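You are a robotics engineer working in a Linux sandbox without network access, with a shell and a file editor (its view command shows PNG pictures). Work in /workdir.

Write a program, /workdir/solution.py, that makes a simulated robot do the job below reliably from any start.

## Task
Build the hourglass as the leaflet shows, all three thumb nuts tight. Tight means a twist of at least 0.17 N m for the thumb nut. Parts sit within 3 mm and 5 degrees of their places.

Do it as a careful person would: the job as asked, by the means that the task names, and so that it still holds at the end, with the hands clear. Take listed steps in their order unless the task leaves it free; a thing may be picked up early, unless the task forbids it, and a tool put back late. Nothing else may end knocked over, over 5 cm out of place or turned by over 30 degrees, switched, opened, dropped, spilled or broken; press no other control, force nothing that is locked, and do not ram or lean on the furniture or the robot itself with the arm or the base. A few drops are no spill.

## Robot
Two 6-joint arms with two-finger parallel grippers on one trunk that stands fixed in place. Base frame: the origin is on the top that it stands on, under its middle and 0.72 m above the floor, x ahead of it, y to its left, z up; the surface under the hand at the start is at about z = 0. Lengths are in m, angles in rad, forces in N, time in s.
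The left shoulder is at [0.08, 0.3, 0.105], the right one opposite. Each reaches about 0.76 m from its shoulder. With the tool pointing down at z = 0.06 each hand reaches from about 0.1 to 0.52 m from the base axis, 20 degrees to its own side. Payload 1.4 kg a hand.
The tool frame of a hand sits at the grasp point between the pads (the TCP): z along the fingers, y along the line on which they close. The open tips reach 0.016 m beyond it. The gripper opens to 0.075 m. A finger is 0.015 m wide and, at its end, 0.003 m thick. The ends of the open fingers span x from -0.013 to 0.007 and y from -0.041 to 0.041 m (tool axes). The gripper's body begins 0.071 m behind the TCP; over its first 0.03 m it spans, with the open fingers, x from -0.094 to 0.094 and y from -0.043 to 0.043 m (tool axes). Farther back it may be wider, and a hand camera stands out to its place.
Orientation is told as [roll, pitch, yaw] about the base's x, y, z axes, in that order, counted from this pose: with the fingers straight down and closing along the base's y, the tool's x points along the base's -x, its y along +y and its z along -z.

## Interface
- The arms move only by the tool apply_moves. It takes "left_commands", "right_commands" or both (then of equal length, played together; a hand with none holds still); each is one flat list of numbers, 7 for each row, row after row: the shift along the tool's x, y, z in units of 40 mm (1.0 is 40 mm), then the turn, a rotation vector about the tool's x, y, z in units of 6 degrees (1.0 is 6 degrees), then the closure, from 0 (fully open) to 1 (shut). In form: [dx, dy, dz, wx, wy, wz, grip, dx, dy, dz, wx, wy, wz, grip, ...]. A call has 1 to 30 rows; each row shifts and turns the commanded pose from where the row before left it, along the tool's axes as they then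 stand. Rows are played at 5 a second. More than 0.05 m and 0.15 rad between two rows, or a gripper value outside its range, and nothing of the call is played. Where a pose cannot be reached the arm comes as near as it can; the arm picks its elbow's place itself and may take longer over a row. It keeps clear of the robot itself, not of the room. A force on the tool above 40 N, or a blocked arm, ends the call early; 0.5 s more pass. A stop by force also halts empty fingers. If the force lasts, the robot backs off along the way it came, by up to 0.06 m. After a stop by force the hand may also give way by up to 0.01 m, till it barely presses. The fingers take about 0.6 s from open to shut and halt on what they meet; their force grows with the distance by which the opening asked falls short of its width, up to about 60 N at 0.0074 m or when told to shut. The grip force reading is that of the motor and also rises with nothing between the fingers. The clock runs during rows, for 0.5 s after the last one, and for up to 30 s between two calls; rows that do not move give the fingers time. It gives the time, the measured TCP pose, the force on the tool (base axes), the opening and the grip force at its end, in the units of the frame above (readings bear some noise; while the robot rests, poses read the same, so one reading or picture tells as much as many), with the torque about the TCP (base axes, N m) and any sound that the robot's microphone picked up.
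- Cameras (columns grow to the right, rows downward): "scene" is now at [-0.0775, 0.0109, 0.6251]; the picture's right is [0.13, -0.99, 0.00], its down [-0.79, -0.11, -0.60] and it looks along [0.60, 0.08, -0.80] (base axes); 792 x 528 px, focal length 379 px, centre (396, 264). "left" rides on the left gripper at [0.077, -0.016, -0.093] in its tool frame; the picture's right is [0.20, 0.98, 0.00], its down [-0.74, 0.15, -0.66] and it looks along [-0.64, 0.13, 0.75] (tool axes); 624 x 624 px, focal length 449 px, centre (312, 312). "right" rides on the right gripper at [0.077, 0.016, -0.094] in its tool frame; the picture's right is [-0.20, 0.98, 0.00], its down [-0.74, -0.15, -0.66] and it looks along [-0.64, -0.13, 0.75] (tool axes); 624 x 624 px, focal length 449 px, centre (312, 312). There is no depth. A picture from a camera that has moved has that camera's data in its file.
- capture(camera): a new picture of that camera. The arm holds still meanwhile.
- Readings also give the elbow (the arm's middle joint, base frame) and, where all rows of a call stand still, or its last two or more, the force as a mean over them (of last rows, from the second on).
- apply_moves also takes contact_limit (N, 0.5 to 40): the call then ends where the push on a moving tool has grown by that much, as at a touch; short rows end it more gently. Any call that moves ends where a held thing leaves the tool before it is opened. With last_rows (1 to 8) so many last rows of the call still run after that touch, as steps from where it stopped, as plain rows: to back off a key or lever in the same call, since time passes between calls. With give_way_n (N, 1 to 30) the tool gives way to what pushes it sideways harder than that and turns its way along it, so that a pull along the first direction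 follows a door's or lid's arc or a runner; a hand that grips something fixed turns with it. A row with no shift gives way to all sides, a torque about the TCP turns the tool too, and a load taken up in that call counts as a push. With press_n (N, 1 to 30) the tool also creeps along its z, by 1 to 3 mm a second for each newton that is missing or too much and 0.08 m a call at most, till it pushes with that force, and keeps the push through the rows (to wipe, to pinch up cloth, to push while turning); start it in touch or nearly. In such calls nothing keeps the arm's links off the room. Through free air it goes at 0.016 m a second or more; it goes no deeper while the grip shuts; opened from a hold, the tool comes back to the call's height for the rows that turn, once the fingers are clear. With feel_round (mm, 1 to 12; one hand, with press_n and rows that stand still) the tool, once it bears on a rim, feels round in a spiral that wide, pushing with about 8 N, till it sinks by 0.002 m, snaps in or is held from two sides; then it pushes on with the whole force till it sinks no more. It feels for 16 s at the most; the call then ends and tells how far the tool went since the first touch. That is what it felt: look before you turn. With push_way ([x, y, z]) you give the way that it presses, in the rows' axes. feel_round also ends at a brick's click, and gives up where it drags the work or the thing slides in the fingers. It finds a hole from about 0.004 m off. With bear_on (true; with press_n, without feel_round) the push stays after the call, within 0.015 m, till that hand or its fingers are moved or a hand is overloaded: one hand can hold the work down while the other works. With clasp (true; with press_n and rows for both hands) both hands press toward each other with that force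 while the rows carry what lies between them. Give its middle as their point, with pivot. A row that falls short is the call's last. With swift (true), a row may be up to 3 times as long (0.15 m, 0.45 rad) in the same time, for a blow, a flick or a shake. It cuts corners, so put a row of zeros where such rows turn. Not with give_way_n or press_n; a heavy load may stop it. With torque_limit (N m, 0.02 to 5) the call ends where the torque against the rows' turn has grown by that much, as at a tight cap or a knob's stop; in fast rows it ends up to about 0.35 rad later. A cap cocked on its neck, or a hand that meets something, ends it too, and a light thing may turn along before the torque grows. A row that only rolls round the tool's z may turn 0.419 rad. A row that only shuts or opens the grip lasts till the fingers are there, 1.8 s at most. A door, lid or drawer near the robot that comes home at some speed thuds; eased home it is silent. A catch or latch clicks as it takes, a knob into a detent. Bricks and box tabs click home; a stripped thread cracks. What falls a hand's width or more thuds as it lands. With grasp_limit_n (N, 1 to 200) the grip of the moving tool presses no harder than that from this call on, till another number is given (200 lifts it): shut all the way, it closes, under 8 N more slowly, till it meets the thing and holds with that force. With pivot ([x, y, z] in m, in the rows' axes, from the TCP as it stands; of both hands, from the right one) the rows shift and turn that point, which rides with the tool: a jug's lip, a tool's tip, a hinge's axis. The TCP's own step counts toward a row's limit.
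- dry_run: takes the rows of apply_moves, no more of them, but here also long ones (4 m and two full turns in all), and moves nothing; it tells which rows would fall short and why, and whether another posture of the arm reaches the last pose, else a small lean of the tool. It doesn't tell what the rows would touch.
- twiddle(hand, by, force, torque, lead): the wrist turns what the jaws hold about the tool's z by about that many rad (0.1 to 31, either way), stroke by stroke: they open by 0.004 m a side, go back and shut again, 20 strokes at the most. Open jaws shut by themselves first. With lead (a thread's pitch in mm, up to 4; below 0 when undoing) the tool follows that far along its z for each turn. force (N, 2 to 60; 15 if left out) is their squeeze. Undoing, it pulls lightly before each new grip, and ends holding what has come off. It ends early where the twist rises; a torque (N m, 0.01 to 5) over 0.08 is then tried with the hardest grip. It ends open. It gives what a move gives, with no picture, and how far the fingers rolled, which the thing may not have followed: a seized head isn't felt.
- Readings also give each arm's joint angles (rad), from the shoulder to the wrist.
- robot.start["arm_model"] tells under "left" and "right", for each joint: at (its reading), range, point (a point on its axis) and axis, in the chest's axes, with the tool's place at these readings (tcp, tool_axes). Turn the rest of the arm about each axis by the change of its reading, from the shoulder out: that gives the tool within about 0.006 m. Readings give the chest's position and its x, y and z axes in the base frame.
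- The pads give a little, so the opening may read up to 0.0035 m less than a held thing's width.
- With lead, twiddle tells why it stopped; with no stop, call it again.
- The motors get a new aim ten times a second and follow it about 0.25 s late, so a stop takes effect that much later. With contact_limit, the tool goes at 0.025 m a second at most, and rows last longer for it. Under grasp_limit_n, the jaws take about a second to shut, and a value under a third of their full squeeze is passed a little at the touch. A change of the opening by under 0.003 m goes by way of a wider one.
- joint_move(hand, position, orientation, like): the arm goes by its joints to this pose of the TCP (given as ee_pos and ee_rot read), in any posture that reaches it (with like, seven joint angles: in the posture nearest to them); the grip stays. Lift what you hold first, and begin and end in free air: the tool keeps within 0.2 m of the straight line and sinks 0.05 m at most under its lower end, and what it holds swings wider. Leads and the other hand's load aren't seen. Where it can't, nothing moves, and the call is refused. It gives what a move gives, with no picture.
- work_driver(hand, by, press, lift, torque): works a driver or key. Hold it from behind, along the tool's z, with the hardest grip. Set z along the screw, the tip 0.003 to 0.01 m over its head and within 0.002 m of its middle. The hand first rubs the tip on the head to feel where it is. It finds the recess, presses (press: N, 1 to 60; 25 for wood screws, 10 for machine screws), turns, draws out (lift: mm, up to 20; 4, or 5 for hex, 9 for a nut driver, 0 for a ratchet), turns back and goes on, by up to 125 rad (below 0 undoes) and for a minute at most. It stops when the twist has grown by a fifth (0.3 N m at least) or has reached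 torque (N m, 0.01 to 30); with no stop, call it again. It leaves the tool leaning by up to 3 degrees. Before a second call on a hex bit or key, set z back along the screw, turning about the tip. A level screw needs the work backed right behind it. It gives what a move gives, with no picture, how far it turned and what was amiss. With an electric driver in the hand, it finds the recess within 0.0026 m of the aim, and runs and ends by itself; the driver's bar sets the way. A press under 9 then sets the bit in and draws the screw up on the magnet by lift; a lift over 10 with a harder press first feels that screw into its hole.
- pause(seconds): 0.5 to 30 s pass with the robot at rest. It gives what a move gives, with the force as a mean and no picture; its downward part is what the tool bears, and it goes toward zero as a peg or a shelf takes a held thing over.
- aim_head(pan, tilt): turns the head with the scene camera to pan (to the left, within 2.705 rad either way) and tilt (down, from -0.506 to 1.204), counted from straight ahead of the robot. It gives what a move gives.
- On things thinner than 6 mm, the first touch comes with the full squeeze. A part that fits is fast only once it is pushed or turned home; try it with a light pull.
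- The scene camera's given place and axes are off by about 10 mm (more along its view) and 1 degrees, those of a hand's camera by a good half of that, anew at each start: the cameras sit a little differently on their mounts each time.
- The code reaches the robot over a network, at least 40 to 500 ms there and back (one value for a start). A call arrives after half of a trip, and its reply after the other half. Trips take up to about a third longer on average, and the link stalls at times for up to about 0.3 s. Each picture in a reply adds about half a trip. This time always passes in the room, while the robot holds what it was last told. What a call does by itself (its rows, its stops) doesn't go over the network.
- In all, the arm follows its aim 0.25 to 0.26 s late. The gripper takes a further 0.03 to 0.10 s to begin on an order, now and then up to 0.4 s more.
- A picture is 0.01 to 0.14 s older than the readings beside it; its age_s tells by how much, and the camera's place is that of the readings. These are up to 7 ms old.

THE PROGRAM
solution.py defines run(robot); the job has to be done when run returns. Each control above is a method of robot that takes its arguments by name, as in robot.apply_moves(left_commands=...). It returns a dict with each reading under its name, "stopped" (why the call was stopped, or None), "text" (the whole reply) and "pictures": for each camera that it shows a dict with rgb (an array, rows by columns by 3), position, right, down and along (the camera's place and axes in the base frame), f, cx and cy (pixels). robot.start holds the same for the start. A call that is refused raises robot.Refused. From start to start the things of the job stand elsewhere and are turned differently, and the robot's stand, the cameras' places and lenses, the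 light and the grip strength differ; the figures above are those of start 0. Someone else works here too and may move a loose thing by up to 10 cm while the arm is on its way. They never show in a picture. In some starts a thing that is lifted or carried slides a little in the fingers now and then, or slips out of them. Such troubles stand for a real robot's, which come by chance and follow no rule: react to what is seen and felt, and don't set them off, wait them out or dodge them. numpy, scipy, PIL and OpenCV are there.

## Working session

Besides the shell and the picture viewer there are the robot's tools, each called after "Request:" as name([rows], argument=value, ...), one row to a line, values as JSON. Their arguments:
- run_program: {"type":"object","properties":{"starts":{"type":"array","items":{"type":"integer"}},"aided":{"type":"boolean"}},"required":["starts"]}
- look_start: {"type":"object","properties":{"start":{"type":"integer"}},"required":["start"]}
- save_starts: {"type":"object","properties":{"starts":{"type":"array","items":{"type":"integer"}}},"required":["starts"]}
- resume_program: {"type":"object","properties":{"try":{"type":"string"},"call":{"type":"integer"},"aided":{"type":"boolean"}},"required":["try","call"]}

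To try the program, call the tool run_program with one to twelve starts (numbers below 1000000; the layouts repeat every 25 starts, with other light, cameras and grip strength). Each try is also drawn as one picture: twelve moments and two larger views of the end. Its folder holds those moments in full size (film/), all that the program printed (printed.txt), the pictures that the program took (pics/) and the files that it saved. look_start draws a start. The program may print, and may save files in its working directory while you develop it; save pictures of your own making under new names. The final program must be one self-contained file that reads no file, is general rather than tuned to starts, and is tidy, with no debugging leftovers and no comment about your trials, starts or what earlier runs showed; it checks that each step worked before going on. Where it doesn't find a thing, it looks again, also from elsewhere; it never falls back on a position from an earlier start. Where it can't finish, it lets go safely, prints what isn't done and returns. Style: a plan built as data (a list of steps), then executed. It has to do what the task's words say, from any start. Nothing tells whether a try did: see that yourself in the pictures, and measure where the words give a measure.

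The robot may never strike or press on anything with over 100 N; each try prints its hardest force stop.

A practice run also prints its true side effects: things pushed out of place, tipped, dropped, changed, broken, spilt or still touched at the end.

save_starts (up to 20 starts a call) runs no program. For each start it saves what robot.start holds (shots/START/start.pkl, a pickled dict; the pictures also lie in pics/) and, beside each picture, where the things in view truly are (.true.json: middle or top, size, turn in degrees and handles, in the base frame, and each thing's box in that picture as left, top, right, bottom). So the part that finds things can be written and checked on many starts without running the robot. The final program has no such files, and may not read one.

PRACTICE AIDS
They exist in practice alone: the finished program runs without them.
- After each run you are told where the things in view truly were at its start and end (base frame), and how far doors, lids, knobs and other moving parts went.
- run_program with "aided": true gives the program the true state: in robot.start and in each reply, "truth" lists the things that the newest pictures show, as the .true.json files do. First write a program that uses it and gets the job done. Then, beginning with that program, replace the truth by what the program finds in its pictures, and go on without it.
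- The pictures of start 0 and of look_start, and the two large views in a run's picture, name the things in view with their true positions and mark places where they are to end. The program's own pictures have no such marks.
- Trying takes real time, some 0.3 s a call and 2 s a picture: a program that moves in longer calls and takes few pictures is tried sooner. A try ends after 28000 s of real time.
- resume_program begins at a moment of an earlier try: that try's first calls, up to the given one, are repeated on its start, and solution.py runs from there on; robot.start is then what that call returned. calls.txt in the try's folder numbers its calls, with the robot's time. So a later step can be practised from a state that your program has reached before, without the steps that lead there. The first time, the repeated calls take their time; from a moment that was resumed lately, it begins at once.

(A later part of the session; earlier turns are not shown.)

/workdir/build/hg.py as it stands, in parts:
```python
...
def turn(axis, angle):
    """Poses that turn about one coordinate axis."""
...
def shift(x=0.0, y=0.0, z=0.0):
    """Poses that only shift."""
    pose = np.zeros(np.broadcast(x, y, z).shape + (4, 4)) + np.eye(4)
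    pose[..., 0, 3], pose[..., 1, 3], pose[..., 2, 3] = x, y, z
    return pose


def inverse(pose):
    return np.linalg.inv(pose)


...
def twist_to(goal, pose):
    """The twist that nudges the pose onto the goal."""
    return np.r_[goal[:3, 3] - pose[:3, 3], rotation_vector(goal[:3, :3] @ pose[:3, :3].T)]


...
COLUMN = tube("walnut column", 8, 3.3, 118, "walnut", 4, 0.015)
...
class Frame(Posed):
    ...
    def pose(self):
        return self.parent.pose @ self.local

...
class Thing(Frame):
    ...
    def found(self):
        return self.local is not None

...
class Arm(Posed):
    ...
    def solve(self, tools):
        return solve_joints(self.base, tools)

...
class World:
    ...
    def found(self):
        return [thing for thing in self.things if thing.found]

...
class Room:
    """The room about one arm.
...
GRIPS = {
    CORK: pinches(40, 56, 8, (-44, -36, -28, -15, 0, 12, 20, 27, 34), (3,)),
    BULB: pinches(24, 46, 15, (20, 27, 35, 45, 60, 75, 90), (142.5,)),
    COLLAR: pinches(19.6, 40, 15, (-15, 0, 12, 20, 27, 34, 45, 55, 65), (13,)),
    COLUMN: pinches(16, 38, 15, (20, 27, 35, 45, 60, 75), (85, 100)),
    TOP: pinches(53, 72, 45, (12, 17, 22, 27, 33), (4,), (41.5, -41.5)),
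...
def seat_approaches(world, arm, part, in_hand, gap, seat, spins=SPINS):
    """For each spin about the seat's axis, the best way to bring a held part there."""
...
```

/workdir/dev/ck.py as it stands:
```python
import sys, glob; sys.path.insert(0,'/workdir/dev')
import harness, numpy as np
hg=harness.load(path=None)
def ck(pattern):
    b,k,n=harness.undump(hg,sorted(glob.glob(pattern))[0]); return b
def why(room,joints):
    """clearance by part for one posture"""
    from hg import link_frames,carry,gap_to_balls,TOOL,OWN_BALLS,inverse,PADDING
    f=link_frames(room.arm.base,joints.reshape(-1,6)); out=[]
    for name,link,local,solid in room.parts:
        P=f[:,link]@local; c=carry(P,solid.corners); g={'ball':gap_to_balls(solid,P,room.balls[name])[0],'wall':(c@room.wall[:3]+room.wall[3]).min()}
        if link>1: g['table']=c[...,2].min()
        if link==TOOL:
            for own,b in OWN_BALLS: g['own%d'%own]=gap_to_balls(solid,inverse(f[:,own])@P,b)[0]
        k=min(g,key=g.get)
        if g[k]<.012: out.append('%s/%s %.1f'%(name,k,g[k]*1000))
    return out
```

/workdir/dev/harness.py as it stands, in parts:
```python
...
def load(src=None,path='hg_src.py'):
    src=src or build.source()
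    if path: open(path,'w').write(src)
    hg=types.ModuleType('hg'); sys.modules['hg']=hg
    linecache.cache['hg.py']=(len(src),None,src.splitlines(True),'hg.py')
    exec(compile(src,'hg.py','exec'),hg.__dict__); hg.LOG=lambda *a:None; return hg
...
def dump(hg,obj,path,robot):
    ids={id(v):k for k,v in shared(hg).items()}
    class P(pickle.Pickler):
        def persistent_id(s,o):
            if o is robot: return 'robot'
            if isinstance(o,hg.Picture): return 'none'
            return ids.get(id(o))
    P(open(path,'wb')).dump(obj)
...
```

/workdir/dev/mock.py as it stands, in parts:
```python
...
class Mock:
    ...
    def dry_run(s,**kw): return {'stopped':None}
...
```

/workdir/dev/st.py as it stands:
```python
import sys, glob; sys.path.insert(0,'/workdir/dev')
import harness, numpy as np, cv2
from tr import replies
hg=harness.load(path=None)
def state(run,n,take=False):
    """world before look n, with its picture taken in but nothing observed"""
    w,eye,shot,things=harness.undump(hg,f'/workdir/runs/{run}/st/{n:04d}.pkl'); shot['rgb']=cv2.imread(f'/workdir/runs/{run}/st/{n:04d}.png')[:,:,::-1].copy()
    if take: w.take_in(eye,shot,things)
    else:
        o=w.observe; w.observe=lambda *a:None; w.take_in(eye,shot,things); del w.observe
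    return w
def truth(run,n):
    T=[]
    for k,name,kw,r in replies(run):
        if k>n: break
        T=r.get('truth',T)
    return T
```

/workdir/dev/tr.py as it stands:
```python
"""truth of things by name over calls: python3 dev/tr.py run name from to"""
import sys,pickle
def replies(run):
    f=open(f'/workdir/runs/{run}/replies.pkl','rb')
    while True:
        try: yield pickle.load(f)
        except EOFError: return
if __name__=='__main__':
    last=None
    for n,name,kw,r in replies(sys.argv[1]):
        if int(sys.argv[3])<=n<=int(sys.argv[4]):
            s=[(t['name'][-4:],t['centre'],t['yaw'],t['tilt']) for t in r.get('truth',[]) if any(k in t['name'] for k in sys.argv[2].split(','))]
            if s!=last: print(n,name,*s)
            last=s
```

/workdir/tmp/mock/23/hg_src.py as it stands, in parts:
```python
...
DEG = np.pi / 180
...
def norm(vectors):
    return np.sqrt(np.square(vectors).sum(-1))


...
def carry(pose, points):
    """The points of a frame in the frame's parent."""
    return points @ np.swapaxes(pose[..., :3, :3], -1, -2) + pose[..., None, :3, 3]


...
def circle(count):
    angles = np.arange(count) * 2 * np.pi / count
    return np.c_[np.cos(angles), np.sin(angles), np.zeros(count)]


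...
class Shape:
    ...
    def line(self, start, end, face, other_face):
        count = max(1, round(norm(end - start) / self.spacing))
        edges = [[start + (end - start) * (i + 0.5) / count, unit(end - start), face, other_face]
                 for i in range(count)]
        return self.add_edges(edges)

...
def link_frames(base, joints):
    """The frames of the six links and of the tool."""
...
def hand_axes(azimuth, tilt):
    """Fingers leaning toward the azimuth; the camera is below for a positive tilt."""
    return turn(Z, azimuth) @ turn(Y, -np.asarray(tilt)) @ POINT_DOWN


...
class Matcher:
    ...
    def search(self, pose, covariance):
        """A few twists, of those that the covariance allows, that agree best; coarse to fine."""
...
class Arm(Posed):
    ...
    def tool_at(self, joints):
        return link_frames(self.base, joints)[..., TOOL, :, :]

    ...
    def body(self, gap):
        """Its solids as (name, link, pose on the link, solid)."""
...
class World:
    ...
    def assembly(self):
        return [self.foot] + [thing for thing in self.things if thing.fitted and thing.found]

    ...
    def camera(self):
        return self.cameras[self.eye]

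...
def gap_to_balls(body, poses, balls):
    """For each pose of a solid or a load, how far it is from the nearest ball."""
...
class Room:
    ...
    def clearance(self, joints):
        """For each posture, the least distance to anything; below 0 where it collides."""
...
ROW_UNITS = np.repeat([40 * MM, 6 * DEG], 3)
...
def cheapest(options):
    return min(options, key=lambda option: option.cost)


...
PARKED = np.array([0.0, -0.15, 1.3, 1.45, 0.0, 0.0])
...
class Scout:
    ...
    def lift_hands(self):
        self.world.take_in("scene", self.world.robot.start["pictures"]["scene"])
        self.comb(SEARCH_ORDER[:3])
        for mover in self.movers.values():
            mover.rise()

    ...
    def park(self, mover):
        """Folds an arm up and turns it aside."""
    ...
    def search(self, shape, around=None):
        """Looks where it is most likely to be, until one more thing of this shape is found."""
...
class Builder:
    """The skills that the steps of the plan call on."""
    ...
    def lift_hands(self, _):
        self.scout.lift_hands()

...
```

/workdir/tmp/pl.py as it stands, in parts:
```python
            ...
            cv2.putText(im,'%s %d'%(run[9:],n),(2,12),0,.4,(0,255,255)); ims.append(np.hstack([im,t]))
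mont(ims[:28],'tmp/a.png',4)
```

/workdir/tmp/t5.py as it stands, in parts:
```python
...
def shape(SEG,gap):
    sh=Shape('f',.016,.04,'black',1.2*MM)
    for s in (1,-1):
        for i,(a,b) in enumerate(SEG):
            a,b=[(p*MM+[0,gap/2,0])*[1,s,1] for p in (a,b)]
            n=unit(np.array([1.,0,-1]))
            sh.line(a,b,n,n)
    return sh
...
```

```bash
cd /workdir; cat > tmp/d.py <<'E'
import sys; sys.path.insert(0,'dev')
from st import *; from hg import *
from ck import why
import hg
for n in (713,777):
    w=state('012_start13',n,True); arm=w.arms['left']; part=arm.held; seat=PLAN[10].seat
    g=[g for g in GRIPS[COLUMN] if abs(g.penalty-(abs(35-27)/60))<1e-6][0]
    print('in hand vs nominal',twist_to(part.local,inverse(g.tool))*[1000,1000,1000,57,57,57], arm.gap)
    for nm,ih,gap in (('real',part.local,arm.gap+.008),('nom',inverse(g.tool),.024)):
        A=seat_approaches(w,arm,part,ih,gap,seat); print(nm,[(int(np.degrees(a.spin)),round(a.cost,1)) for a in A if np.isfinite(a.cost)])
    room=Room(w,arm,.024,(part,part.local),grazed=w.assembly())
    A=seat_approaches(w,arm,part,inverse(g.tool),.024,seat); a=cheapest(A)
    for z in (.198,.17,.15,.12):
        T=w.foot.pose@shift(*seat.pose[:2,3],z)@turn(Z,a.spin if np.isfinite(a.cost) else 0)@inverse(part.local); j,sp=arm.solve(T); print(z,j,sp,why(room,j))
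    print([(t.shape.name,t.fitted,t.parent is w.foot,(t.middle*1000).round()) for t in w.found()])
E
python3 tmp/d.py; grep -n "look" runs/012_start13/trace.txt | awk '$2>=845 && $2<=875' | cut -c1-200; awk '$1>=846 && $1<=880' runs/012_start13/trace.txt | grep -v "glide\|settle\|open_to\|withdraw" | cut -c1-160 | head -20
```

```text
in hand vs nominal [17.397 -0.272 35.765  5.564 -1.851  8.382] 0.0162
real []
nom [(200, np.float64(3.7)), (210, np.float64(3.1)), (220, np.float64(3.1)), (230, np.float64(3.0)), (239, np.float64(3.0)), (250, np.float64(3.0)), (260, np.float64(3.1)), (270, np.float64(3.1)), (280, np.float64(3.9))]
0.198 [-0.502  0.28   0.758  1.538 -0.122 -0.19 ] -0.0023124004701113865 []
0.17 [-0.502  0.171  1.044  1.362 -0.122 -0.19 ] 0.17432490757139774 []
0.15 [-0.502  0.12   1.197  1.26  -0.122 -0.19 ] 0.27618421431088436 []
0.12 [-0.502  0.065  1.388  1.123 -0.122 -0.19 ] 0.41269961135981403 []
[('marble foot', False, False, array([347., 155.,  92.])), ('marble top', False, False, array([257., -57.,   6.])), ('leaflet', False, False, array([488.,  34., 133.])), ('parts board', False, False, array([554., 277.,   4.])), ('glass bulb', True, True, array([347., 155.,  90.])), ('walnut column', False, False, array([569., 349., 109.])), ('brass collar', True, True, array([305., 126.,  30.])), ('thumb nut', False, False, array([216., 196.,   9.])), ('walnut column', True, True, array([303., 126., 101.])), ('brass collar', True, True, array([344., 206.,  30.])), ('thumb nut', False, False, array([444.,  66.,   9.])), ('walnut column', True, True, array([343., 205., 102.])), ('brass collar', True, True, array([393., 132.,  30.])), ('thumb nut', False, False, array([500., 120.,   9.])), ('cork ring', True, True, array([348., 155., 161.])), ('cork ring', True,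 True, array([347., 156.,  19.]))]
in hand vs nominal [20.349  0.02  35.362 -1.936 -1.529 -2.436] 0.0164
real []
nom [(200, np.float64(3.7)), (210, np.float64(3.1)), (220, np.float64(3.1)), (230, np.float64(3.0)), (239, np.float64(3.0)), (250, np.float64(3.0)), (260, np.float64(3.1)), (270, np.float64(3.1)), (280, np.float64(3.9))]
0.198 [-0.456  0.276  0.763  1.521  0.031  0.041] 0.014642204508454215 []
0.17 [-0.456  0.167  1.047  1.345  0.031  0.041] 0.19051372678858214 []
0.15 [-0.456  0.116  1.2    1.244  0.031  0.041] 0.29214782168624187 []
0.12 [-0.456  0.062  1.391  1.108  0.031  0.041] 0.42846389284440023 []
[('marble foot', False, False, array([347., 155.,  92.])), ('marble top', False, False, array([257., -57.,   6.])), ('leaflet', False, False, array([488.,  34., 133.])), ('parts board', False, False, array([554., 277.,   4.])), ('glass bulb', True, True, array([347., 155.,  90.])), ('walnut column', False, False, array([340., 456.,  99.])), ('brass collar', True, True, array([305., 126.,  30.])), ('thumb nut', False, False, array([216., 196.,   9.])), ('walnut column', True, True, array([303., 126., 101.])), ('brass collar', True, True, array([343., 206.,  30.])), ('thumb nut', False, False, array([444.,  66.,   9.])), ('walnut column', True, True, array([343., 205., 102.])), ('brass collar', True, True, array([393., 132.,  30.])), ('thumb nut', False, False, array([500., 120.,   9.])), ('cork ring', True, True, array([348., 155., 161.])), ('cork ring', True, True, array([347., 156.,  19.]))]
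665: 848 1082.3  look left cpu 0.1 colu(-6,5,0)
674: 852 1087.2   look left cpu 0.1 boar(-3,9,-0) colu(-7,6,0)
677: 856 1090.4   look left cpu 0.2 !boar(-3,9,-0) colu(-7,6,0)
680: 859 1092.5   look left cpu 0.1 colu(-7,6,0)
684: 865 1099.5   look left cpu 0.2 boar(-3,9,-0) colu(-3,6,0 t2/1)
687: 868 1105.7  look left cpu 0.1 colu(-4,6,0 t0/2)
690: 872 1109.6  look left cpu 0.1 colu(-5,7,-0 t0/2)
 848 1082.3  look left cpu 0.1 colu(-6,5,0)
 848 1082.3 PRINT   the walnut column can't be brought into a grip that serves; trying again
 848 1082.3 recover column
 849 1083.7 === step 10 put a column on rod 3
 849 1083.7 pick_up column
 849 1083.7  choose_pick World [column] column -> <2.2 left [339. 456.  59.] tilt 35> calls 0 cpu 0.5
 849 1083.7  take left column Grip <0.8 >
 851 1087.2   travel [ 0.622 -0.157  1.84   0.942  0.332  0.532] 0.038 -> None calls 2 cpu 0.1
 852 1087.2   look left cpu 0.1 boar(-3,9,-0) colu(-7,6,0)
 856 1090.4   look left cpu 0.2 !boar(-3,9,-0) colu(-7,6,0)
 859 1092.5   look left cpu 0.1 colu(-7,6,0)
 862 1097.1   shut 15 -> None calls 1 cpu 0.0 gap 15.8
 865 1099.5   look left cpu 0.2 boar(-3,9,-0) colu(-3,6,0 t2/1)
 865 1099.5 set_down left Places arr(195,)
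 867 1105.7  travel [ 0.492 -0.17   1.854  0.891 -0.089 -0.145] -> None calls 2 cpu 0.1
 868 1105.7  look left cpu 0.1 colu(-4,6,0 t0/2)
 872 1109.6  look left cpu 0.1 colu(-5,7,-0 t0/2)
 878 1115.7  look left cpu 0.1 colu(-6,6,0)
 878 1115.7 pick_up column
 878 1115.7  choose_pick World [column] column -> <2.2 left [338. 456.  59.] tilt 35> calls 0 cpu 0.5
```

```bash
cd /workdir; cat > tmp/d.py <<'E'
import sys; sys.path.insert(0,'dev')
from st import *; from hg import *
from ck import why
import hg
for n in (713,777):
    w=state('012_start13',n,True); arm=w.arms['left']; part=arm.held; seat=PLAN[10].seat
    g=[g for g in GRIPS[COLUMN] if abs(g.penalty-.6-(abs(35-27)/60))<1e-6][0]
    print('in hand vs nominal',twist_to(part.local,inverse(g.tool))*[1000,1000,1000,57,57,57], arm.gap)
    for nm,ih,gap in (('real',part.local,arm.gap+.008),('nom',inverse(g.tool),.024)):
        A=seat_approaches(w,arm,part,ih,gap,seat); print(nm,[(int(np.degrees(a.spin)),round(float(a.cost),1)) for a in A if np.isfinite(a.cost)])
    a=cheapest(A)
    for ih in (part.local,inverse(g.tool)):
      room=Room(w,arm,.024,(part,ih),grazed=w.assembly())
      for z in (.198,.17,.15):
        T=w.foot.pose@shift(*seat.pose[:2,3],z)@turn(Z,a.spin)@inverse(ih); j,sp=arm.solve(T); print(z,j,sp,why(room,j))
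E
python3 tmp/d.py
```

```text
in hand vs nominal [-5.546 -0.272  2.999  5.564 -1.851  8.382] 0.0162
real []
nom [(230, 1.6), (239, 1.4), (250, 1.7)]
0.198 [-0.502  0.28   0.758  1.538 -0.122 -0.19 ] -0.0023124004701113865 []
0.17 [-0.502  0.171  1.044  1.362 -0.122 -0.19 ] 0.17432490757139774 []
0.15 [-0.502  0.12   1.197  1.26  -0.122 -0.19 ] 0.27618421431088436 []
0.198 [-0.47   0.23   0.843  1.459 -0.011 -0.013] 0.0772966001596338 []
0.17 [-0.47   0.134  1.103  1.295 -0.011 -0.013] 0.24069480811081845 []
0.15 [-0.47   0.086  1.249  1.197 -0.011 -0.013] 0.3386554496867089 []
in hand vs nominal [-2.594  0.02   2.596 -1.936 -1.529 -2.436] 0.0164
real []
nom [(230, 1.6), (239, 1.4), (250, 1.7)]
0.198 [-0.456  0.276  0.763  1.521  0.031  0.041] 0.014642204508454215 []
0.17 [-0.456  0.167  1.047  1.345  0.031  0.041] 0.19051372678858214 []
0.15 [-0.456  0.116  1.2    1.244  0.031  0.041] 0.29214782168624187 []
0.198 [-0.47   0.23   0.843  1.459 -0.011 -0.013] 0.07736174711389876 []
0.17 [-0.47   0.134  1.104  1.295 -0.011 -0.013] 0.2407416798429849 []
0.15 [-0.47   0.086  1.249  1.197 -0.011 -0.013] 0.33869662886009366 []
```

```bash
cd /workdir; grep -n "PRINT\|TEXT" runs/012_start1/trace.txt | cut -c1-220 | tail -12; tail -50 runs/012_start1/trace.txt | grep -v "open_to\|withdraw" | cut -c1-170 | head -40; python3 - <<'E'
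import sys,glob; sys.path.insert(0,'dev')
from tr import replies
for d in sorted(glob.glob('runs/01[12]*')):
  for n,name,kw,r in replies(d[5:]):
    if name=='dry_run' and any('short' in k and v not in (None,'no',False) and 'row' in str(v) for k,v in r.items() if k!='text'): print(d,n,r['text'][:400])
E
```

```text
385: 483  804.4   TEXT heard: thud
587: 718 1167.8    TEXT heard: thud
590: 719 1168.9 PRINT   the left arm was stopped: stopped in row 18 (left hand): the held thing left the tool; the commanded pose is now the measured one; trying again
692: 871 1382.4 PRINT   the thumb nut doesn't go on; trying again
1384:1610 2616.8     TEXT left hand would fall short: row 4, 5 (row 4: the arm would meet the robot's body; short by 0.005 m and 0.0 rad; no clear posture reaches the last pose from here; it does with the tool turned by 
1386:1610 2616.8 PRINT   the left arm can't go the way that was planned; trying again
1396:1618 2632.0     TEXT left hand would fall short: row 4, 5 (row 4: the arm would meet the robot's body; short by 0.003 m and 0.0 rad; no clear posture reaches the last pose from here; it does with the tool turned by 
1398:1618 2632.0 PRINT   the left arm can't go the way that was planned; trying again
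1408:1624 2639.5     TEXT left hand would fall short: row 5 (row 5: the arm would meet the robot's body; short by 0.003 m and 0.0 rad; no clear posture reaches the last pose from here; it does with the tool turned by [0.
1410:1624 2639.5 PRINT Stopped: the left arm can't go the way that was planned. Not done: screw a thumb nut tight on rod 3.
1593 2589.9   glide arr(11, 4, 4) 0.042 -> None calls 2 cpu 0.0
1594 2589.9   look left cpu 0.2 foot(1,3,-0) top(1,2,0) nut(2,3,1)
1596 2592.6   glide P[364.7 115.1 194.1] 0.007 -> None calls 2 cpu 0.0
1597 2593.9   settle P[364.7 115.1 194.1] [0.369 0.116 0.183] arr(6, 6) -> True calls 1 cpu 0.0
1598 2596.2   shut 20 -> None calls 1 cpu 0.0 gap 24.1
1600 2601.1    STOPPED apply_moves stopped in row 13 (left hand): the torque grew by the amount asked; the commanded pose is now the measured one
1601 2602.2    restart  -> None calls 1 cpu 0.0
1601 2602.2   glide arr(19, 4, 4) 0.022 -> EXC calls 3 cpu 0.0
1601 2602.2   stroke 0.1741 59.43 [-0.001 -0.001  0.001 -0.001  0.004  0.024] [-0.01 -0.04 -0.07] [ 0.5 -0.9  2.6] 0.0236
1604 2606.7  locate nut nut
1605 2606.7   look left cpu 0.9 top(1,2,0) leaf(3,3,0) bulb(1,2,0) colu(1,3,0) colu(1,3,0) nut(2,2,0) nut(2,2,1 t2/0)
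1605 2606.7 === step 14 screw a thumb nut tight on rod 3
1605 2606.7 screw_on nut
1605 2606.7  pick_up nut
1605 2606.7   choose_pick World [nut] nut -> <0.7 left [ 86. 152.   9.] tilt 33> calls 0 cpu 0.4
1605 2606.7   take left nut Grip <0.6 >
1608 2616.8    travel [-1.    -0.508  2.395  1.285  0.575  1.627] 0.044 -> None calls 3 cpu 0.3
1609 2616.8    look left cpu 0.1 nut(1,2,0)
1610 2616.8     TEXT left hand would fall short: row 4, 5 (row 4: the arm would meet the robot's body; short by 0.005 m and 0.0 rad; no clear posture reaches the last pos
1610 2616.8    glide P[ 89.5 154.7  38.8] 0.022 -> EXC calls 1 cpu 0.0
1610 2616.8 PRINT   the left arm can't go the way that was planned; trying again
1610 2616.8 recover nut
1612 2621.2 === step 14 screw a thumb nut tight on rod 3
1612 2621.2 screw_on nut
1612 2621.2  pick_up nut
1612 2621.2   choose_pick World [nut] nut -> <0.7 left [ 86. 153.   9.] tilt 33> calls 0 cpu 0.6
1612 2621.2   take left nut Grip <0.6 >
1616 2632.0    travel [-1.796 -0.506  2.394  1.287 -0.575 -1.631] 0.044 -> None calls 4 cpu 0.3
1617 2632.0    look left cpu 1.1 foot(1,3,-0) top(1,2,0) leaf(3,3,0) bulb(1,2,0) colu(1,3,0) coll(1,2,-0) nut(1,1,0) colu(1,3,0) nut(2,2,0) coll(1,3,-0)
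1618 2632.0     TEXT left hand would fall short: row 4, 5 (row 4: the arm would meet the robot's body; short by 0.003 m and 0.0 rad; no clear posture reaches the last pos
1618 2632.0    glide P[ 81.2 153.2  38.9] 0.022 -> EXC calls 1 cpu 0.0
1618 2632.0 PRINT   the left arm can't go the way that was planned; trying again
1618 2632.0 recover nut
1620 2636.3 === step 14 screw a thumb nut tight on rod 3
1620 2636.3 screw_on nut
1620 2636.3  pick_up nut
1620 2636.3   choose_pick World [nut] nut -> <0.8 left [ 86. 152.   9.] tilt 27> calls 0 cpu 0.4
1620 2636.3   take left nut Grip <0.5 >
1622 2639.5    travel [-1.667 -0.531  2.386  1.246 -0.47  -1.483] 0.044 -> None calls 2 cpu 0.1
1623 2639.5    look left cpu 1.1 foot(1,3,-0) top(1,2,0) leaf(3,3,0) bulb(1,2,0) colu(1,3,0) coll(1,2,-0) nut(1,1,0) colu(1,3,0) nut(2,2,0) coll(1,3,-0)
runs/012_start1 1610 left hand would fall short: row 4, 5 (row 4: the arm would meet the robot's body; short by 0.005 m and 0.0 rad; no clear posture reaches the last pose from here; it does with the tool turned by [0.175, 0.122, -0.14] rad about the base axes)
runs/012_start1 1618 left hand would fall short: row 4, 5 (row 4: the arm would meet the robot's body; short by 0.003 m and 0.0 rad; no clear posture reaches the last pose from here; it does with the tool turned by [0.175, 0.157, 0.105] rad about the base axes)
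runs/012_start1 1624 left hand would fall short: row 5 (row 5: the arm would meet the robot's body; short by 0.003 m and 0.0 rad; no clear posture reaches the last pose from here; it does with the tool turned by [0.035, 0.262, 0.0] rad about the base axes)
```

```bash
cd /workdir; cp solution.py tmp/stub.py; cat > solution.py <<'E'
import sys, os, pickle, time
sys.path.insert(0, '/workdir/dev')
import harness, numpy as np
def run(robot):
    k = int(os.getcwd().split('start')[-1])
    hg = harness.load(); from hg import Builder, Room, hand_axes, turn, shift, inverse, twist_to, ROW_UNITS, DEG, Z, PARKED, Anchor
    b = Builder(robot); b.scout.lift_hands()
    for m in b.movers.values(): b.scout.park(m)
    w = b.world
    for t in w.things: t.local = None
    m = b.movers['left']; arm = m.arm; rng = np.random.default_rng(k); out = []; t0 = time.time()
    while time.time() - t0 < 200:
        gap = rng.choice([0.044, 0.044, 0.075]); room = Room(w, arm, gap, touched=[w.foot])
        N = 200
        az = rng.uniform(-2.3, 0.8, N); r = rng.uniform(0.06, 0.3, N); z = rng.choice([0.015, 0.015, 0.06, 0.13], N)
        T = hand_axes(az + rng.uniform(-np.pi, np.pi, N), rng.uniform(-30, 70, N) * DEG)
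        T[:, :3, 3] = arm.base + np.c_[r * np.cos(az), r * np.sin(az), z]
        way = np.c_[np.cos(az), np.sin(az), 0 * az] * (rng.random(N) < .5)[:, None] + [0, 0, 1]
        way = way / np.linalg.norm(way, axis=1)[:, None] * 0.1
        P = np.array([shift(*(way * s).T) @ T for s in np.linspace(1, 0, 22)]).swapaxes(0, 1)
        J, sp = arm.solve(P); ok = sp.min(1) > 0.02
        J = J[ok]
        if not len(J): continue
        c = room.clearance(J[:, [0, -1]])
        for j in J[(c[:, 0] > 0.012) & (c[:, 1] < 0.012)][:3]:
            aims = np.vstack([np.linspace(m.aims, j[0], 9)[1:], j])
            tools = arm.tool_at(np.vstack([m.aims, aims]))
            rows = [[*twist_to(s, np.eye(4)) / ROW_UNITS, 1 - gap / .075] for s in inverse(tools[:-1]) @ tools[1:]]
            try: text = robot.dry_run(left_commands=np.ravel(rows).tolist())['text']
            except robot.Refused as e: text = 'refused ' + str(e)
            out.append((aims, gap, text))
    pickle.dump(out, open('probe.pkl', 'wb')); print(len(out))
E
```

```text
(no output)
```

Request:
run_program(starts=[1,5,9])

```text
start 1: the program ran to its end; ended at 305 s after 782 calls; force stops 0; side effects: none; picture: runs/013_start1/film.png
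truly, at the start (base frame, m): marble foot middle [0.412, 0.139, 0.092], turned 120.0 degrees; glass bulb middle [0.538, 0.43, 0.076], turned 76.0 degrees; cork ring middle [0.443, 0.397, 0.006], turned 58.0 degrees; cork ring middle [0.214, 0.429, 0.006], turned 154.0 degrees; marble top middle [0.195, -0.092, 0.006], turned -69.0 degrees; brass collar middle [0.216, 0.261, 0.013], turned 86.0 degrees; walnut column middle [0.574, 0.337, 0.067], turned -138.0 degrees; brass collar middle [0.335, 0.322, 0.013], turned 37.0 degrees; walnut column middle [0.529, 0.297, 0.067], turned -138.0 degrees; brass collar middle [0.36, -0.044, 0.013], turned -47.0 degrees; walnut column middle [0.485, 0.257, 0.067], turned -138.0 degrees; thumb nut middle [0.293, 0.364, 0.009], turned -102.0 degrees; thumb nut middle [0.278, 0.17, 0.009], turned 81.0 degrees; thumb nut middle [0.085, 0.151, 0.009], turned 111.0 degrees; leaflet middle [0.54, -0.042, 0.133], turned -135.0 degrees
truly, at the end (base frame, m): marble foot middle [0.412, 0.139, 0.092], turned 120.0 degrees; glass bulb middle [0.538, 0.43, 0.076], turned 76.0 degrees; cork ring middle [0.443, 0.397, 0.006], turned 58.0 degrees; cork ring middle [0.214, 0.429, 0.006], turned 154.0 degrees; marble top middle [0.195, -0.092, 0.006], turned -69.0 degrees; brass collar middle [0.216, 0.261, 0.013], turned 86.0 degrees; walnut column middle [0.574, 0.337, 0.067], turned -138.0 degrees; brass collar middle [0.335, 0.322, 0.013], turned 37.0 degrees; walnut column middle [0.529, 0.297, 0.067], turned -138.0 degrees; brass collar middle [0.36, -0.044, 0.013], turned -47.0 degrees; walnut column middle [0.485, 0.257, 0.067], turned -138.0 degrees; thumb nut middle [0.293, 0.364, 0.009], turned -102.0 degrees; thumb nut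 middle [0.278, 0.17, 0.009], turned 81.0 degrees; thumb nut middle [0.085, 0.151, 0.009], turned 111.0 degrees; leaflet middle [0.54, -0.042, 0.133], turned -135.0 degrees
774

start 5: the program ran to its end; ended at 200 s after 1037 calls; force stops 0; side effects: none; picture: runs/013_start5/film.png
truly, at the start (base frame, m): marble foot middle [0.421, 0.176, 0.092], turned -9.0 degrees; glass bulb middle [0.568, 0.122, 0.076], turned -41.0 degrees; cork ring middle [0.294, 0.383, 0.006], turned -26.0 degrees; cork ring middle [0.348, 0.311, 0.006], turned 122.0 degrees; marble top middle [0.33, -0.067, 0.006], turned -135.0 degrees; brass collar middle [0.282, 0.242, 0.013], turned -142.0 degrees; walnut column middle [0.646, 0.41, 0.067], turned -153.0 degrees; brass collar middle [0.206, 0.027, 0.013], turned -142.0 degrees; walnut column middle [0.592, 0.383, 0.067], turned -153.0 degrees; brass collar middle [0.193, 0.244, 0.013], turned 169.0 degrees; walnut column middle [0.539, 0.355, 0.067], turned -153.0 degrees; thumb nut middle [0.297, 0.072, 0.009], turned 94.0 degrees; thumb nut middle [0.19, -0.114, 0.009], turned -87.0 degrees; thumb nut middle [0.197, 0.097, 0.009], turned -94.0 degrees; parts board middle [0.61, 0.347, 0.012], turned -153.0 degrees; leaflet middle [0.602, -0.059, 0.133], turned -135.0 degrees
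truly, at the end (base frame, m): marble foot middle [0.421, 0.176, 0.092], turned -9.0 degrees; glass bulb middle [0.568, 0.122, 0.076], turned -41.0 degrees; cork ring middle [0.294, 0.383, 0.006], turned -26.0 degrees; cork ring middle [0.348, 0.311, 0.006], turned 122.0 degrees; marble top middle [0.33, -0.067, 0.006], turned -135.0 degrees; brass collar middle [0.282, 0.242, 0.013], turned -142.0 degrees; walnut column middle [0.646, 0.41, 0.067], turned -153.0 degrees; brass collar middle [0.206, 0.027, 0.013], turned -142.0 degrees; walnut column middle [0.592, 0.383, 0.067], turned -153.0 degrees; brass collar middle [0.193, 0.244, 0.013], turned 169.0 degrees; walnut column middle [0.539, 0.355, 0.067], turned -153.0 degrees; thumb nut middle [0.297, 0.072, 0.009], turned 94.0 degrees; thumb nut middle [0.19, -0.114, 0.009], turned -87.0 degrees; thumb nut middle [0.197, 0.097, 0.009], turned -94.0 degrees; leaflet middle [-0.135, -0.515, 0.133], turned -135.0 degrees
1029

start 9: the program ran to its end; ended at 127 s after 1259 calls; force stops 0; side effects: none; picture: runs/013_start9/film.png
truly, at the start (base frame, m): marble foot middle [0.422, 0.226, 0.092], turned 144.0 degrees; glass bulb middle [0.634, 0.259, 0.084], turned 55.0 degrees; cork ring middle [0.459, 0.47, 0.006], turned 51.0 degrees; cork ring middle [0.496, 0.056, 0.006], turned -128.0 degrees; marble top middle [0.356, -0.023, 0.006], turned -147.0 degrees; brass collar middle [0.295, 0.326, 0.013], turned -59.0 degrees; walnut column middle [0.635, 0.425, 0.067], turned -124.0 degrees; brass collar middle [0.227, -0.06, 0.013], turned -100.0 degrees; walnut column middle [0.602, 0.375, 0.067], turned -124.0 degrees; brass collar middle [0.47, 0.104, 0.013], turned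 23.0 degrees; walnut column middle [0.568, 0.325, 0.067], turned -124.0 degrees; thumb nut middle [0.201, 0.024, 0.009], turned 150.0 degrees; thumb nut middle [0.436, 0.371, 0.009], turned 16.0 degrees; thumb nut middle [0.208, 0.287, 0.009], turned -162.0 degrees; leaflet middle [0.639, -0.026, 0.133], turned -135.0 degrees
truly, at the end (base frame, m): marble foot middle [0.422, 0.226, 0.092], turned 144.0 degrees; glass bulb middle [0.634, 0.259, 0.084], turned 55.0 degrees; cork ring middle [0.459, 0.47, 0.006], turned 51.0 degrees; cork ring middle [0.496, 0.056, 0.006], turned -128.0 degrees; marble top middle [0.356, -0.023, 0.006], turned -147.0 degrees; brass collar middle [0.295, 0.326, 0.013], turned -59.0 degrees; walnut column middle [0.635, 0.425, 0.067], turned -124.0 degrees; brass collar middle [0.227, -0.06, 0.013], turned -100.0 degrees; walnut column middle [0.602, 0.375, 0.067], turned -124.0 degrees; brass collar middle [0.47, 0.104, 0.013], turned 23.0 degrees; walnut column middle [0.568, 0.325, 0.067], turned -124.0 degrees; thumb nut middle [0.201, 0.024, 0.009], turned 150.0 degrees; thumb nut middle [0.436, 0.371, 0.009], turned 16.0 degrees; thumb nut middle [0.208, 0.287, 0.009], turned -162.0 degrees
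1251
```

```bash
cd /workdir; cp tmp/stub.py solution.py; cat > tmp/sc.py <<'E'
import sys,pickle,re,collections; sys.path.insert(0,'dev')
import harness, numpy as np
hg=harness.load(path=None); from hg import *
D=[]
for k in (1,5,9): D+=pickle.load(open(f'runs/013_start{k}/probe.pkl','rb'))
C=collections.Counter(); hit=[]; free=[]
for aims,gap,text in D:
    m=re.search(r'\(row (\d+): ([^;]*)',text)
    C[(m[2] if m else text[:40], None if not m else int(m[1])>9)]+=1
    if m and int(m[1])>9: hit.append((aims[int(m[1])-2],aims[int(m[1])-1],gap,m[2])); free+=[(a,gap) for a in aims[8:int(m[1])-1:3]]
    elif not m and 'refused' not in text: free+=[(a,gap) for a in aims[-1:8:-4]]
print(C); pickle.dump((hit,free),open('tmp/selfc.pkl','wb'))
E
python3 tmp/sc.py
```

```text
Counter({('every row is in reach', None): 2106, ("the arm would meet the robot's body", True): 906, ("the arm would meet the robot's body", False): 42})
```

```bash
cd /workdir; cat > tmp/sc2.py <<'E'
import sys,pickle,re,collections; sys.path.insert(0,'dev')
from ck import *; from hg import *
import cv2
hit,free=pickle.load(open('tmp/selfc.pkl','rb'))
b=ck('runs/012_start1/ck/0030_2.pkl'); arm=b.world.arms['left']; arm.camera.local=arm.mount
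def feats(J,gap):
    F=link_frames(arm.base,J); out={}
    for i,(name,link,local,solid) in enumerate(arm.body(gap)):
        P=F[:,link]@local; nm=name+(str(i) if name in('link','palm','camera') else '')
        def put(k,g): out[k]=np.minimum(out.get(k,1),g)
        put(nm+'/pole',gap_to_balls(solid,P,HEAD_POLE))
        if link>=3:
            for own,B in OWN_BALLS: put(nm+'/own%d'%own,gap_to_balls(solid,inverse(F[:,own])@P,B))
    return out
for label,S in (('hit',[(h[1],h[2]) for h in hit]),('free',free)):
    R=collections.defaultdict(list)
    for gap in (.044,.075):
        J=np.array([j for j,g in S if g==gap]); f=feats(J,gap); K=list(f); M=np.array([f[k] for k in K])
        for i in range(len(J)): R[K[M[:,i].argmin()]].append(M[:,i].min()*1000)
    print(label)
    for k,v in sorted(R.items()): print('  ',k,len(v),np.percentile(v,[0,2,10,50,90,98,100]).round())
# pictures: hand points in link-0 frame at the boundary
im=np.full((700,1400,3),255,np.uint8)
for S,col in ((free[::3],(0,200,0)),([(h[1],h[2]) for h in hit],(0,0,255))):
    for j,g in S:
        F=link_frames(arm.base,j); p=(inverse(F[0])@F[5]@shift(z=.1))[:3,3]; cv2.circle(im,(int(200+1500*p[0]),int(650-1500*p[2])),2,col,-1)
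        p=(F[5]@shift(z=.1))[:3,3]; cv2.circle(im,(int(1050-1200*(p[1]-.2)),int(500-1200*p[0])),2,col,-1)
cv2.circle(im,(int(1050+240),500),8,(0,0,0)); cv2.circle(im,(int(1050-120),500-72),8,(0,0,0)); cv2.line(im,(200,650),(200,490),(0,0,0)); cv2.imwrite('tmp/a.png',im)
E
python3 tmp/sc2.py
```

```text
Traceback (most recent call last):
  File "/workdir/tmp/sc2.py", line 5, in <module>
    b=ck('runs/012_start1/ck/0030_2.pkl'); arm=b.world.arms['left']; arm.camera.local=arm.mount
  File "/workdir/dev/ck.py", line 5, in ck
    b,k,n=harness.undump(hg,sorted(glob.glob(pattern))[0]); return b
                            ~~~~~~~~~~~~~~~~~~~~~~~~~~^^^
IndexError: list index out of range
```

View /workdir/tmp/a.png

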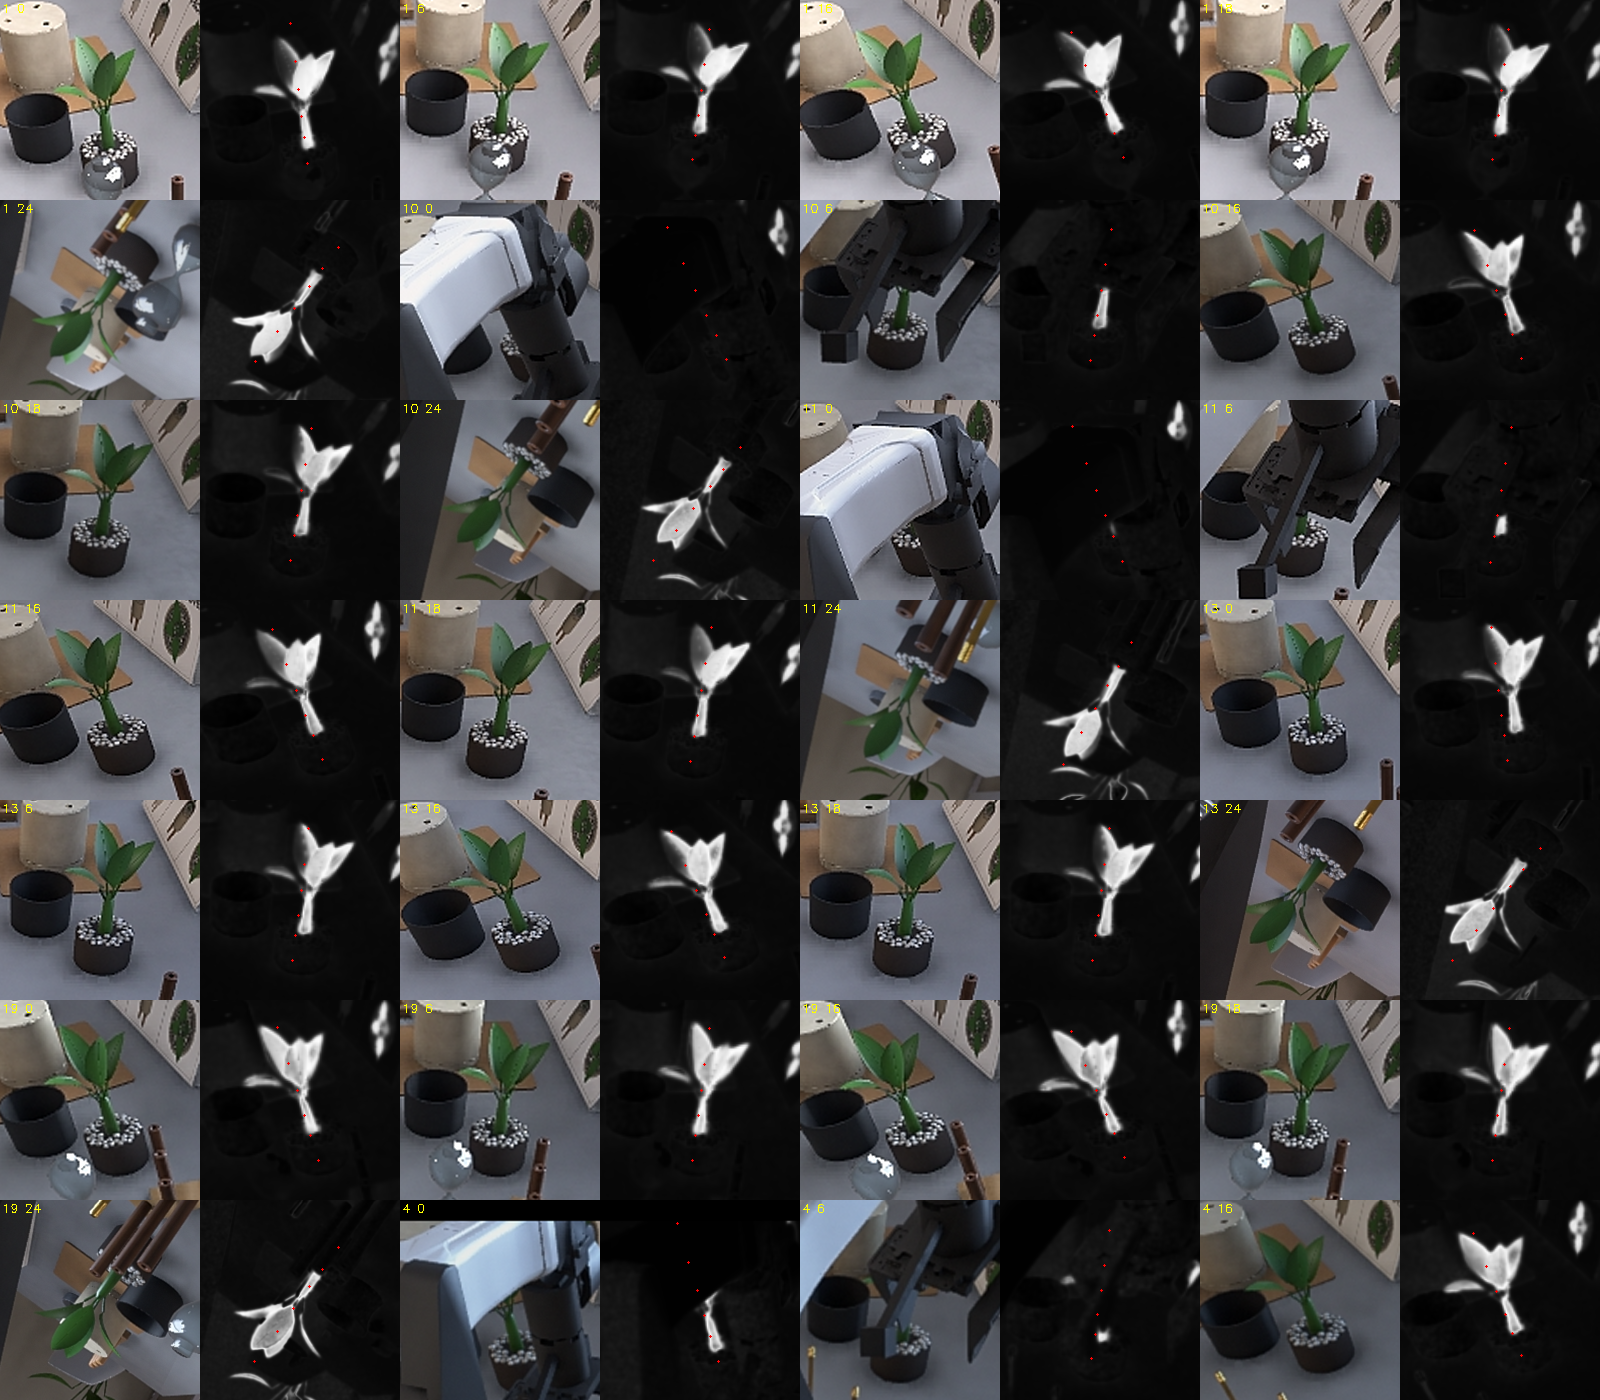

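```bash
cd /workdir; sed -i 's#0030_2.pkl#*_2.pkl#' tmp/sc2.py; python3 tmp/sc2.py
```

```text
hit
   camera5/own0 166 [-19. -18. -16.  -9.  14.  36.  43.]
   camera5/own1 91 [-21. -17. -16. -10.  -4.   9.  23.]
   camera5/pole 9 [-19. -19. -18.  -9.  14.  30.  34.]
   camera6/own0 31 [-19. -17. -13.  -2.  15.  21.  23.]
   camera6/own1 8 [-13. -13. -12. -10.  -5.  -5.  -5.]
   finger/own0 495 [-13. -10.  -6.   9.  25.  38.  49.]
   finger/own1 1 [1. 1. 1. 1. 1. 1. 1.]
   finger/pole 13 [-1.  1.  8. 17. 33. 42. 44.]
   link0/pole 1 [50. 50. 50. 50. 50. 50. 50.]
   link1/pole 2 [ 1.  2.  4. 14. 25. 27. 27.]
   link2/own0 3 [ 9.  9. 10. 13. 22. 23. 24.]
   link2/pole 9 [ 9. 11. 19. 24. 37. 38. 38.]
   palm3/own0 47 [-20. -20. -17.  -3.  22.  29.  31.]
   tip/own0 16 [-10.  -9.  -8.  -4.   7.  11.  12.]
   tip/pole 14 [-6. -5. -3.  8. 17. 33. 38.]
free
   camera5/own0 1599 [-21.  -9.  -2.  19.  41.  47.  50.]
   camera5/own1 1416 [-18.  -8.   0.  22.  41.  46.  50.]
   camera5/pole 306 [-12.  -6.   8.  29.  44.  48.  50.]
   camera6/own0 375 [-16.  -9.  -2.  21.  45.  50.  50.]
   camera6/own1 28 [-8. -7. -4. 14. 46. 49. 49.]
   camera6/pole 20 [14. 16. 20. 40. 49. 49. 49.]
   finger/own0 2630 [-10.  -1.   8.  27.  45.  49.  50.]
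   finger/own1 7 [13. 15. 22. 45. 48. 49. 49.]
   finger/pole 341 [ 2. 10. 14. 29. 44. 49. 50.]
   link0/pole 9030 [34. 50. 50. 50. 50. 50. 50.]
   link1/pole 32 [ 5.  9. 14. 34. 44. 46. 47.]
   link2/own0 14 [-9. -9. -5. 18. 35. 40. 42.]
   link2/own1 85 [ 4.  7. 18. 37. 47. 49. 50.]
   link2/pole 246 [-12.   4.  18.  26.  36.  45.  49.]
   palm3/own0 247 [-16. -11.  -3.  20.  43.  48.  50.]
   palm3/pole 75 [10. 11. 16. 29. 43. 46. 50.]
   palm4/own0 5 [32. 32. 32. 34. 46. 47. 47.]
   palm4/pole 12 [21. 21. 22. 25. 40. 42. 42.]
   tip/own0 282 [-5. -1.  9. 28. 44. 49. 50.]
   tip/pole 225 [-1.  4. 10. 24. 44. 49. 50.]
```

```bash
cd /workdir; cat >> tmp/sc2.py <<'E'
im=np.full((900,1500,3),255,np.uint8)
for S,col in ((free,(0,200,0)),([(h[1],h[2]) for h in hit],(0,0,255))):
    for gap in (.044,.075):
        J=np.array([j for j,g in S if g==gap]); f=feats(J,gap); cam=np.min([v for k,v in f.items() if 'cam' in k or 'palm' in k],0)
        for j in J[cam>.0]:
            F=link_frames(arm.base,j); P=carry(F[6],np.array([[0,gap/2,.016],[0,-gap/2,.016]])); p=P[norm(P-arm.base-[0,-.04,0]).argmin()]
            o=0 if p[2]<.03 else 750
            if p[2]<.03 or col[2]: cv2.circle(im,(int(o+250-1500*(p[1]-.3)),int(500-1500*(p[0]-.06))),2,col,-1)
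for o in (0,750):
    for x in np.arange(-.2,.25,.05): cv2.line(im,(o,int(500-1500*x)),(o+750,int(500-1500*x)),(220,220,220)); cv2.line(im,(int(o+250-1500*(x-.1)),0),(int(o+250-1500*(x-.1)),900),(220,220,220))
    cv2.circle(im,(o+250,500),8,(0,0,0)); cv2.circle(im,(o+700,590),8,(0,0,0))
cv2.imwrite('tmp/a.png',im)
E
python3 tmp/sc2.py >/dev/null
```

```text
(no output)
```

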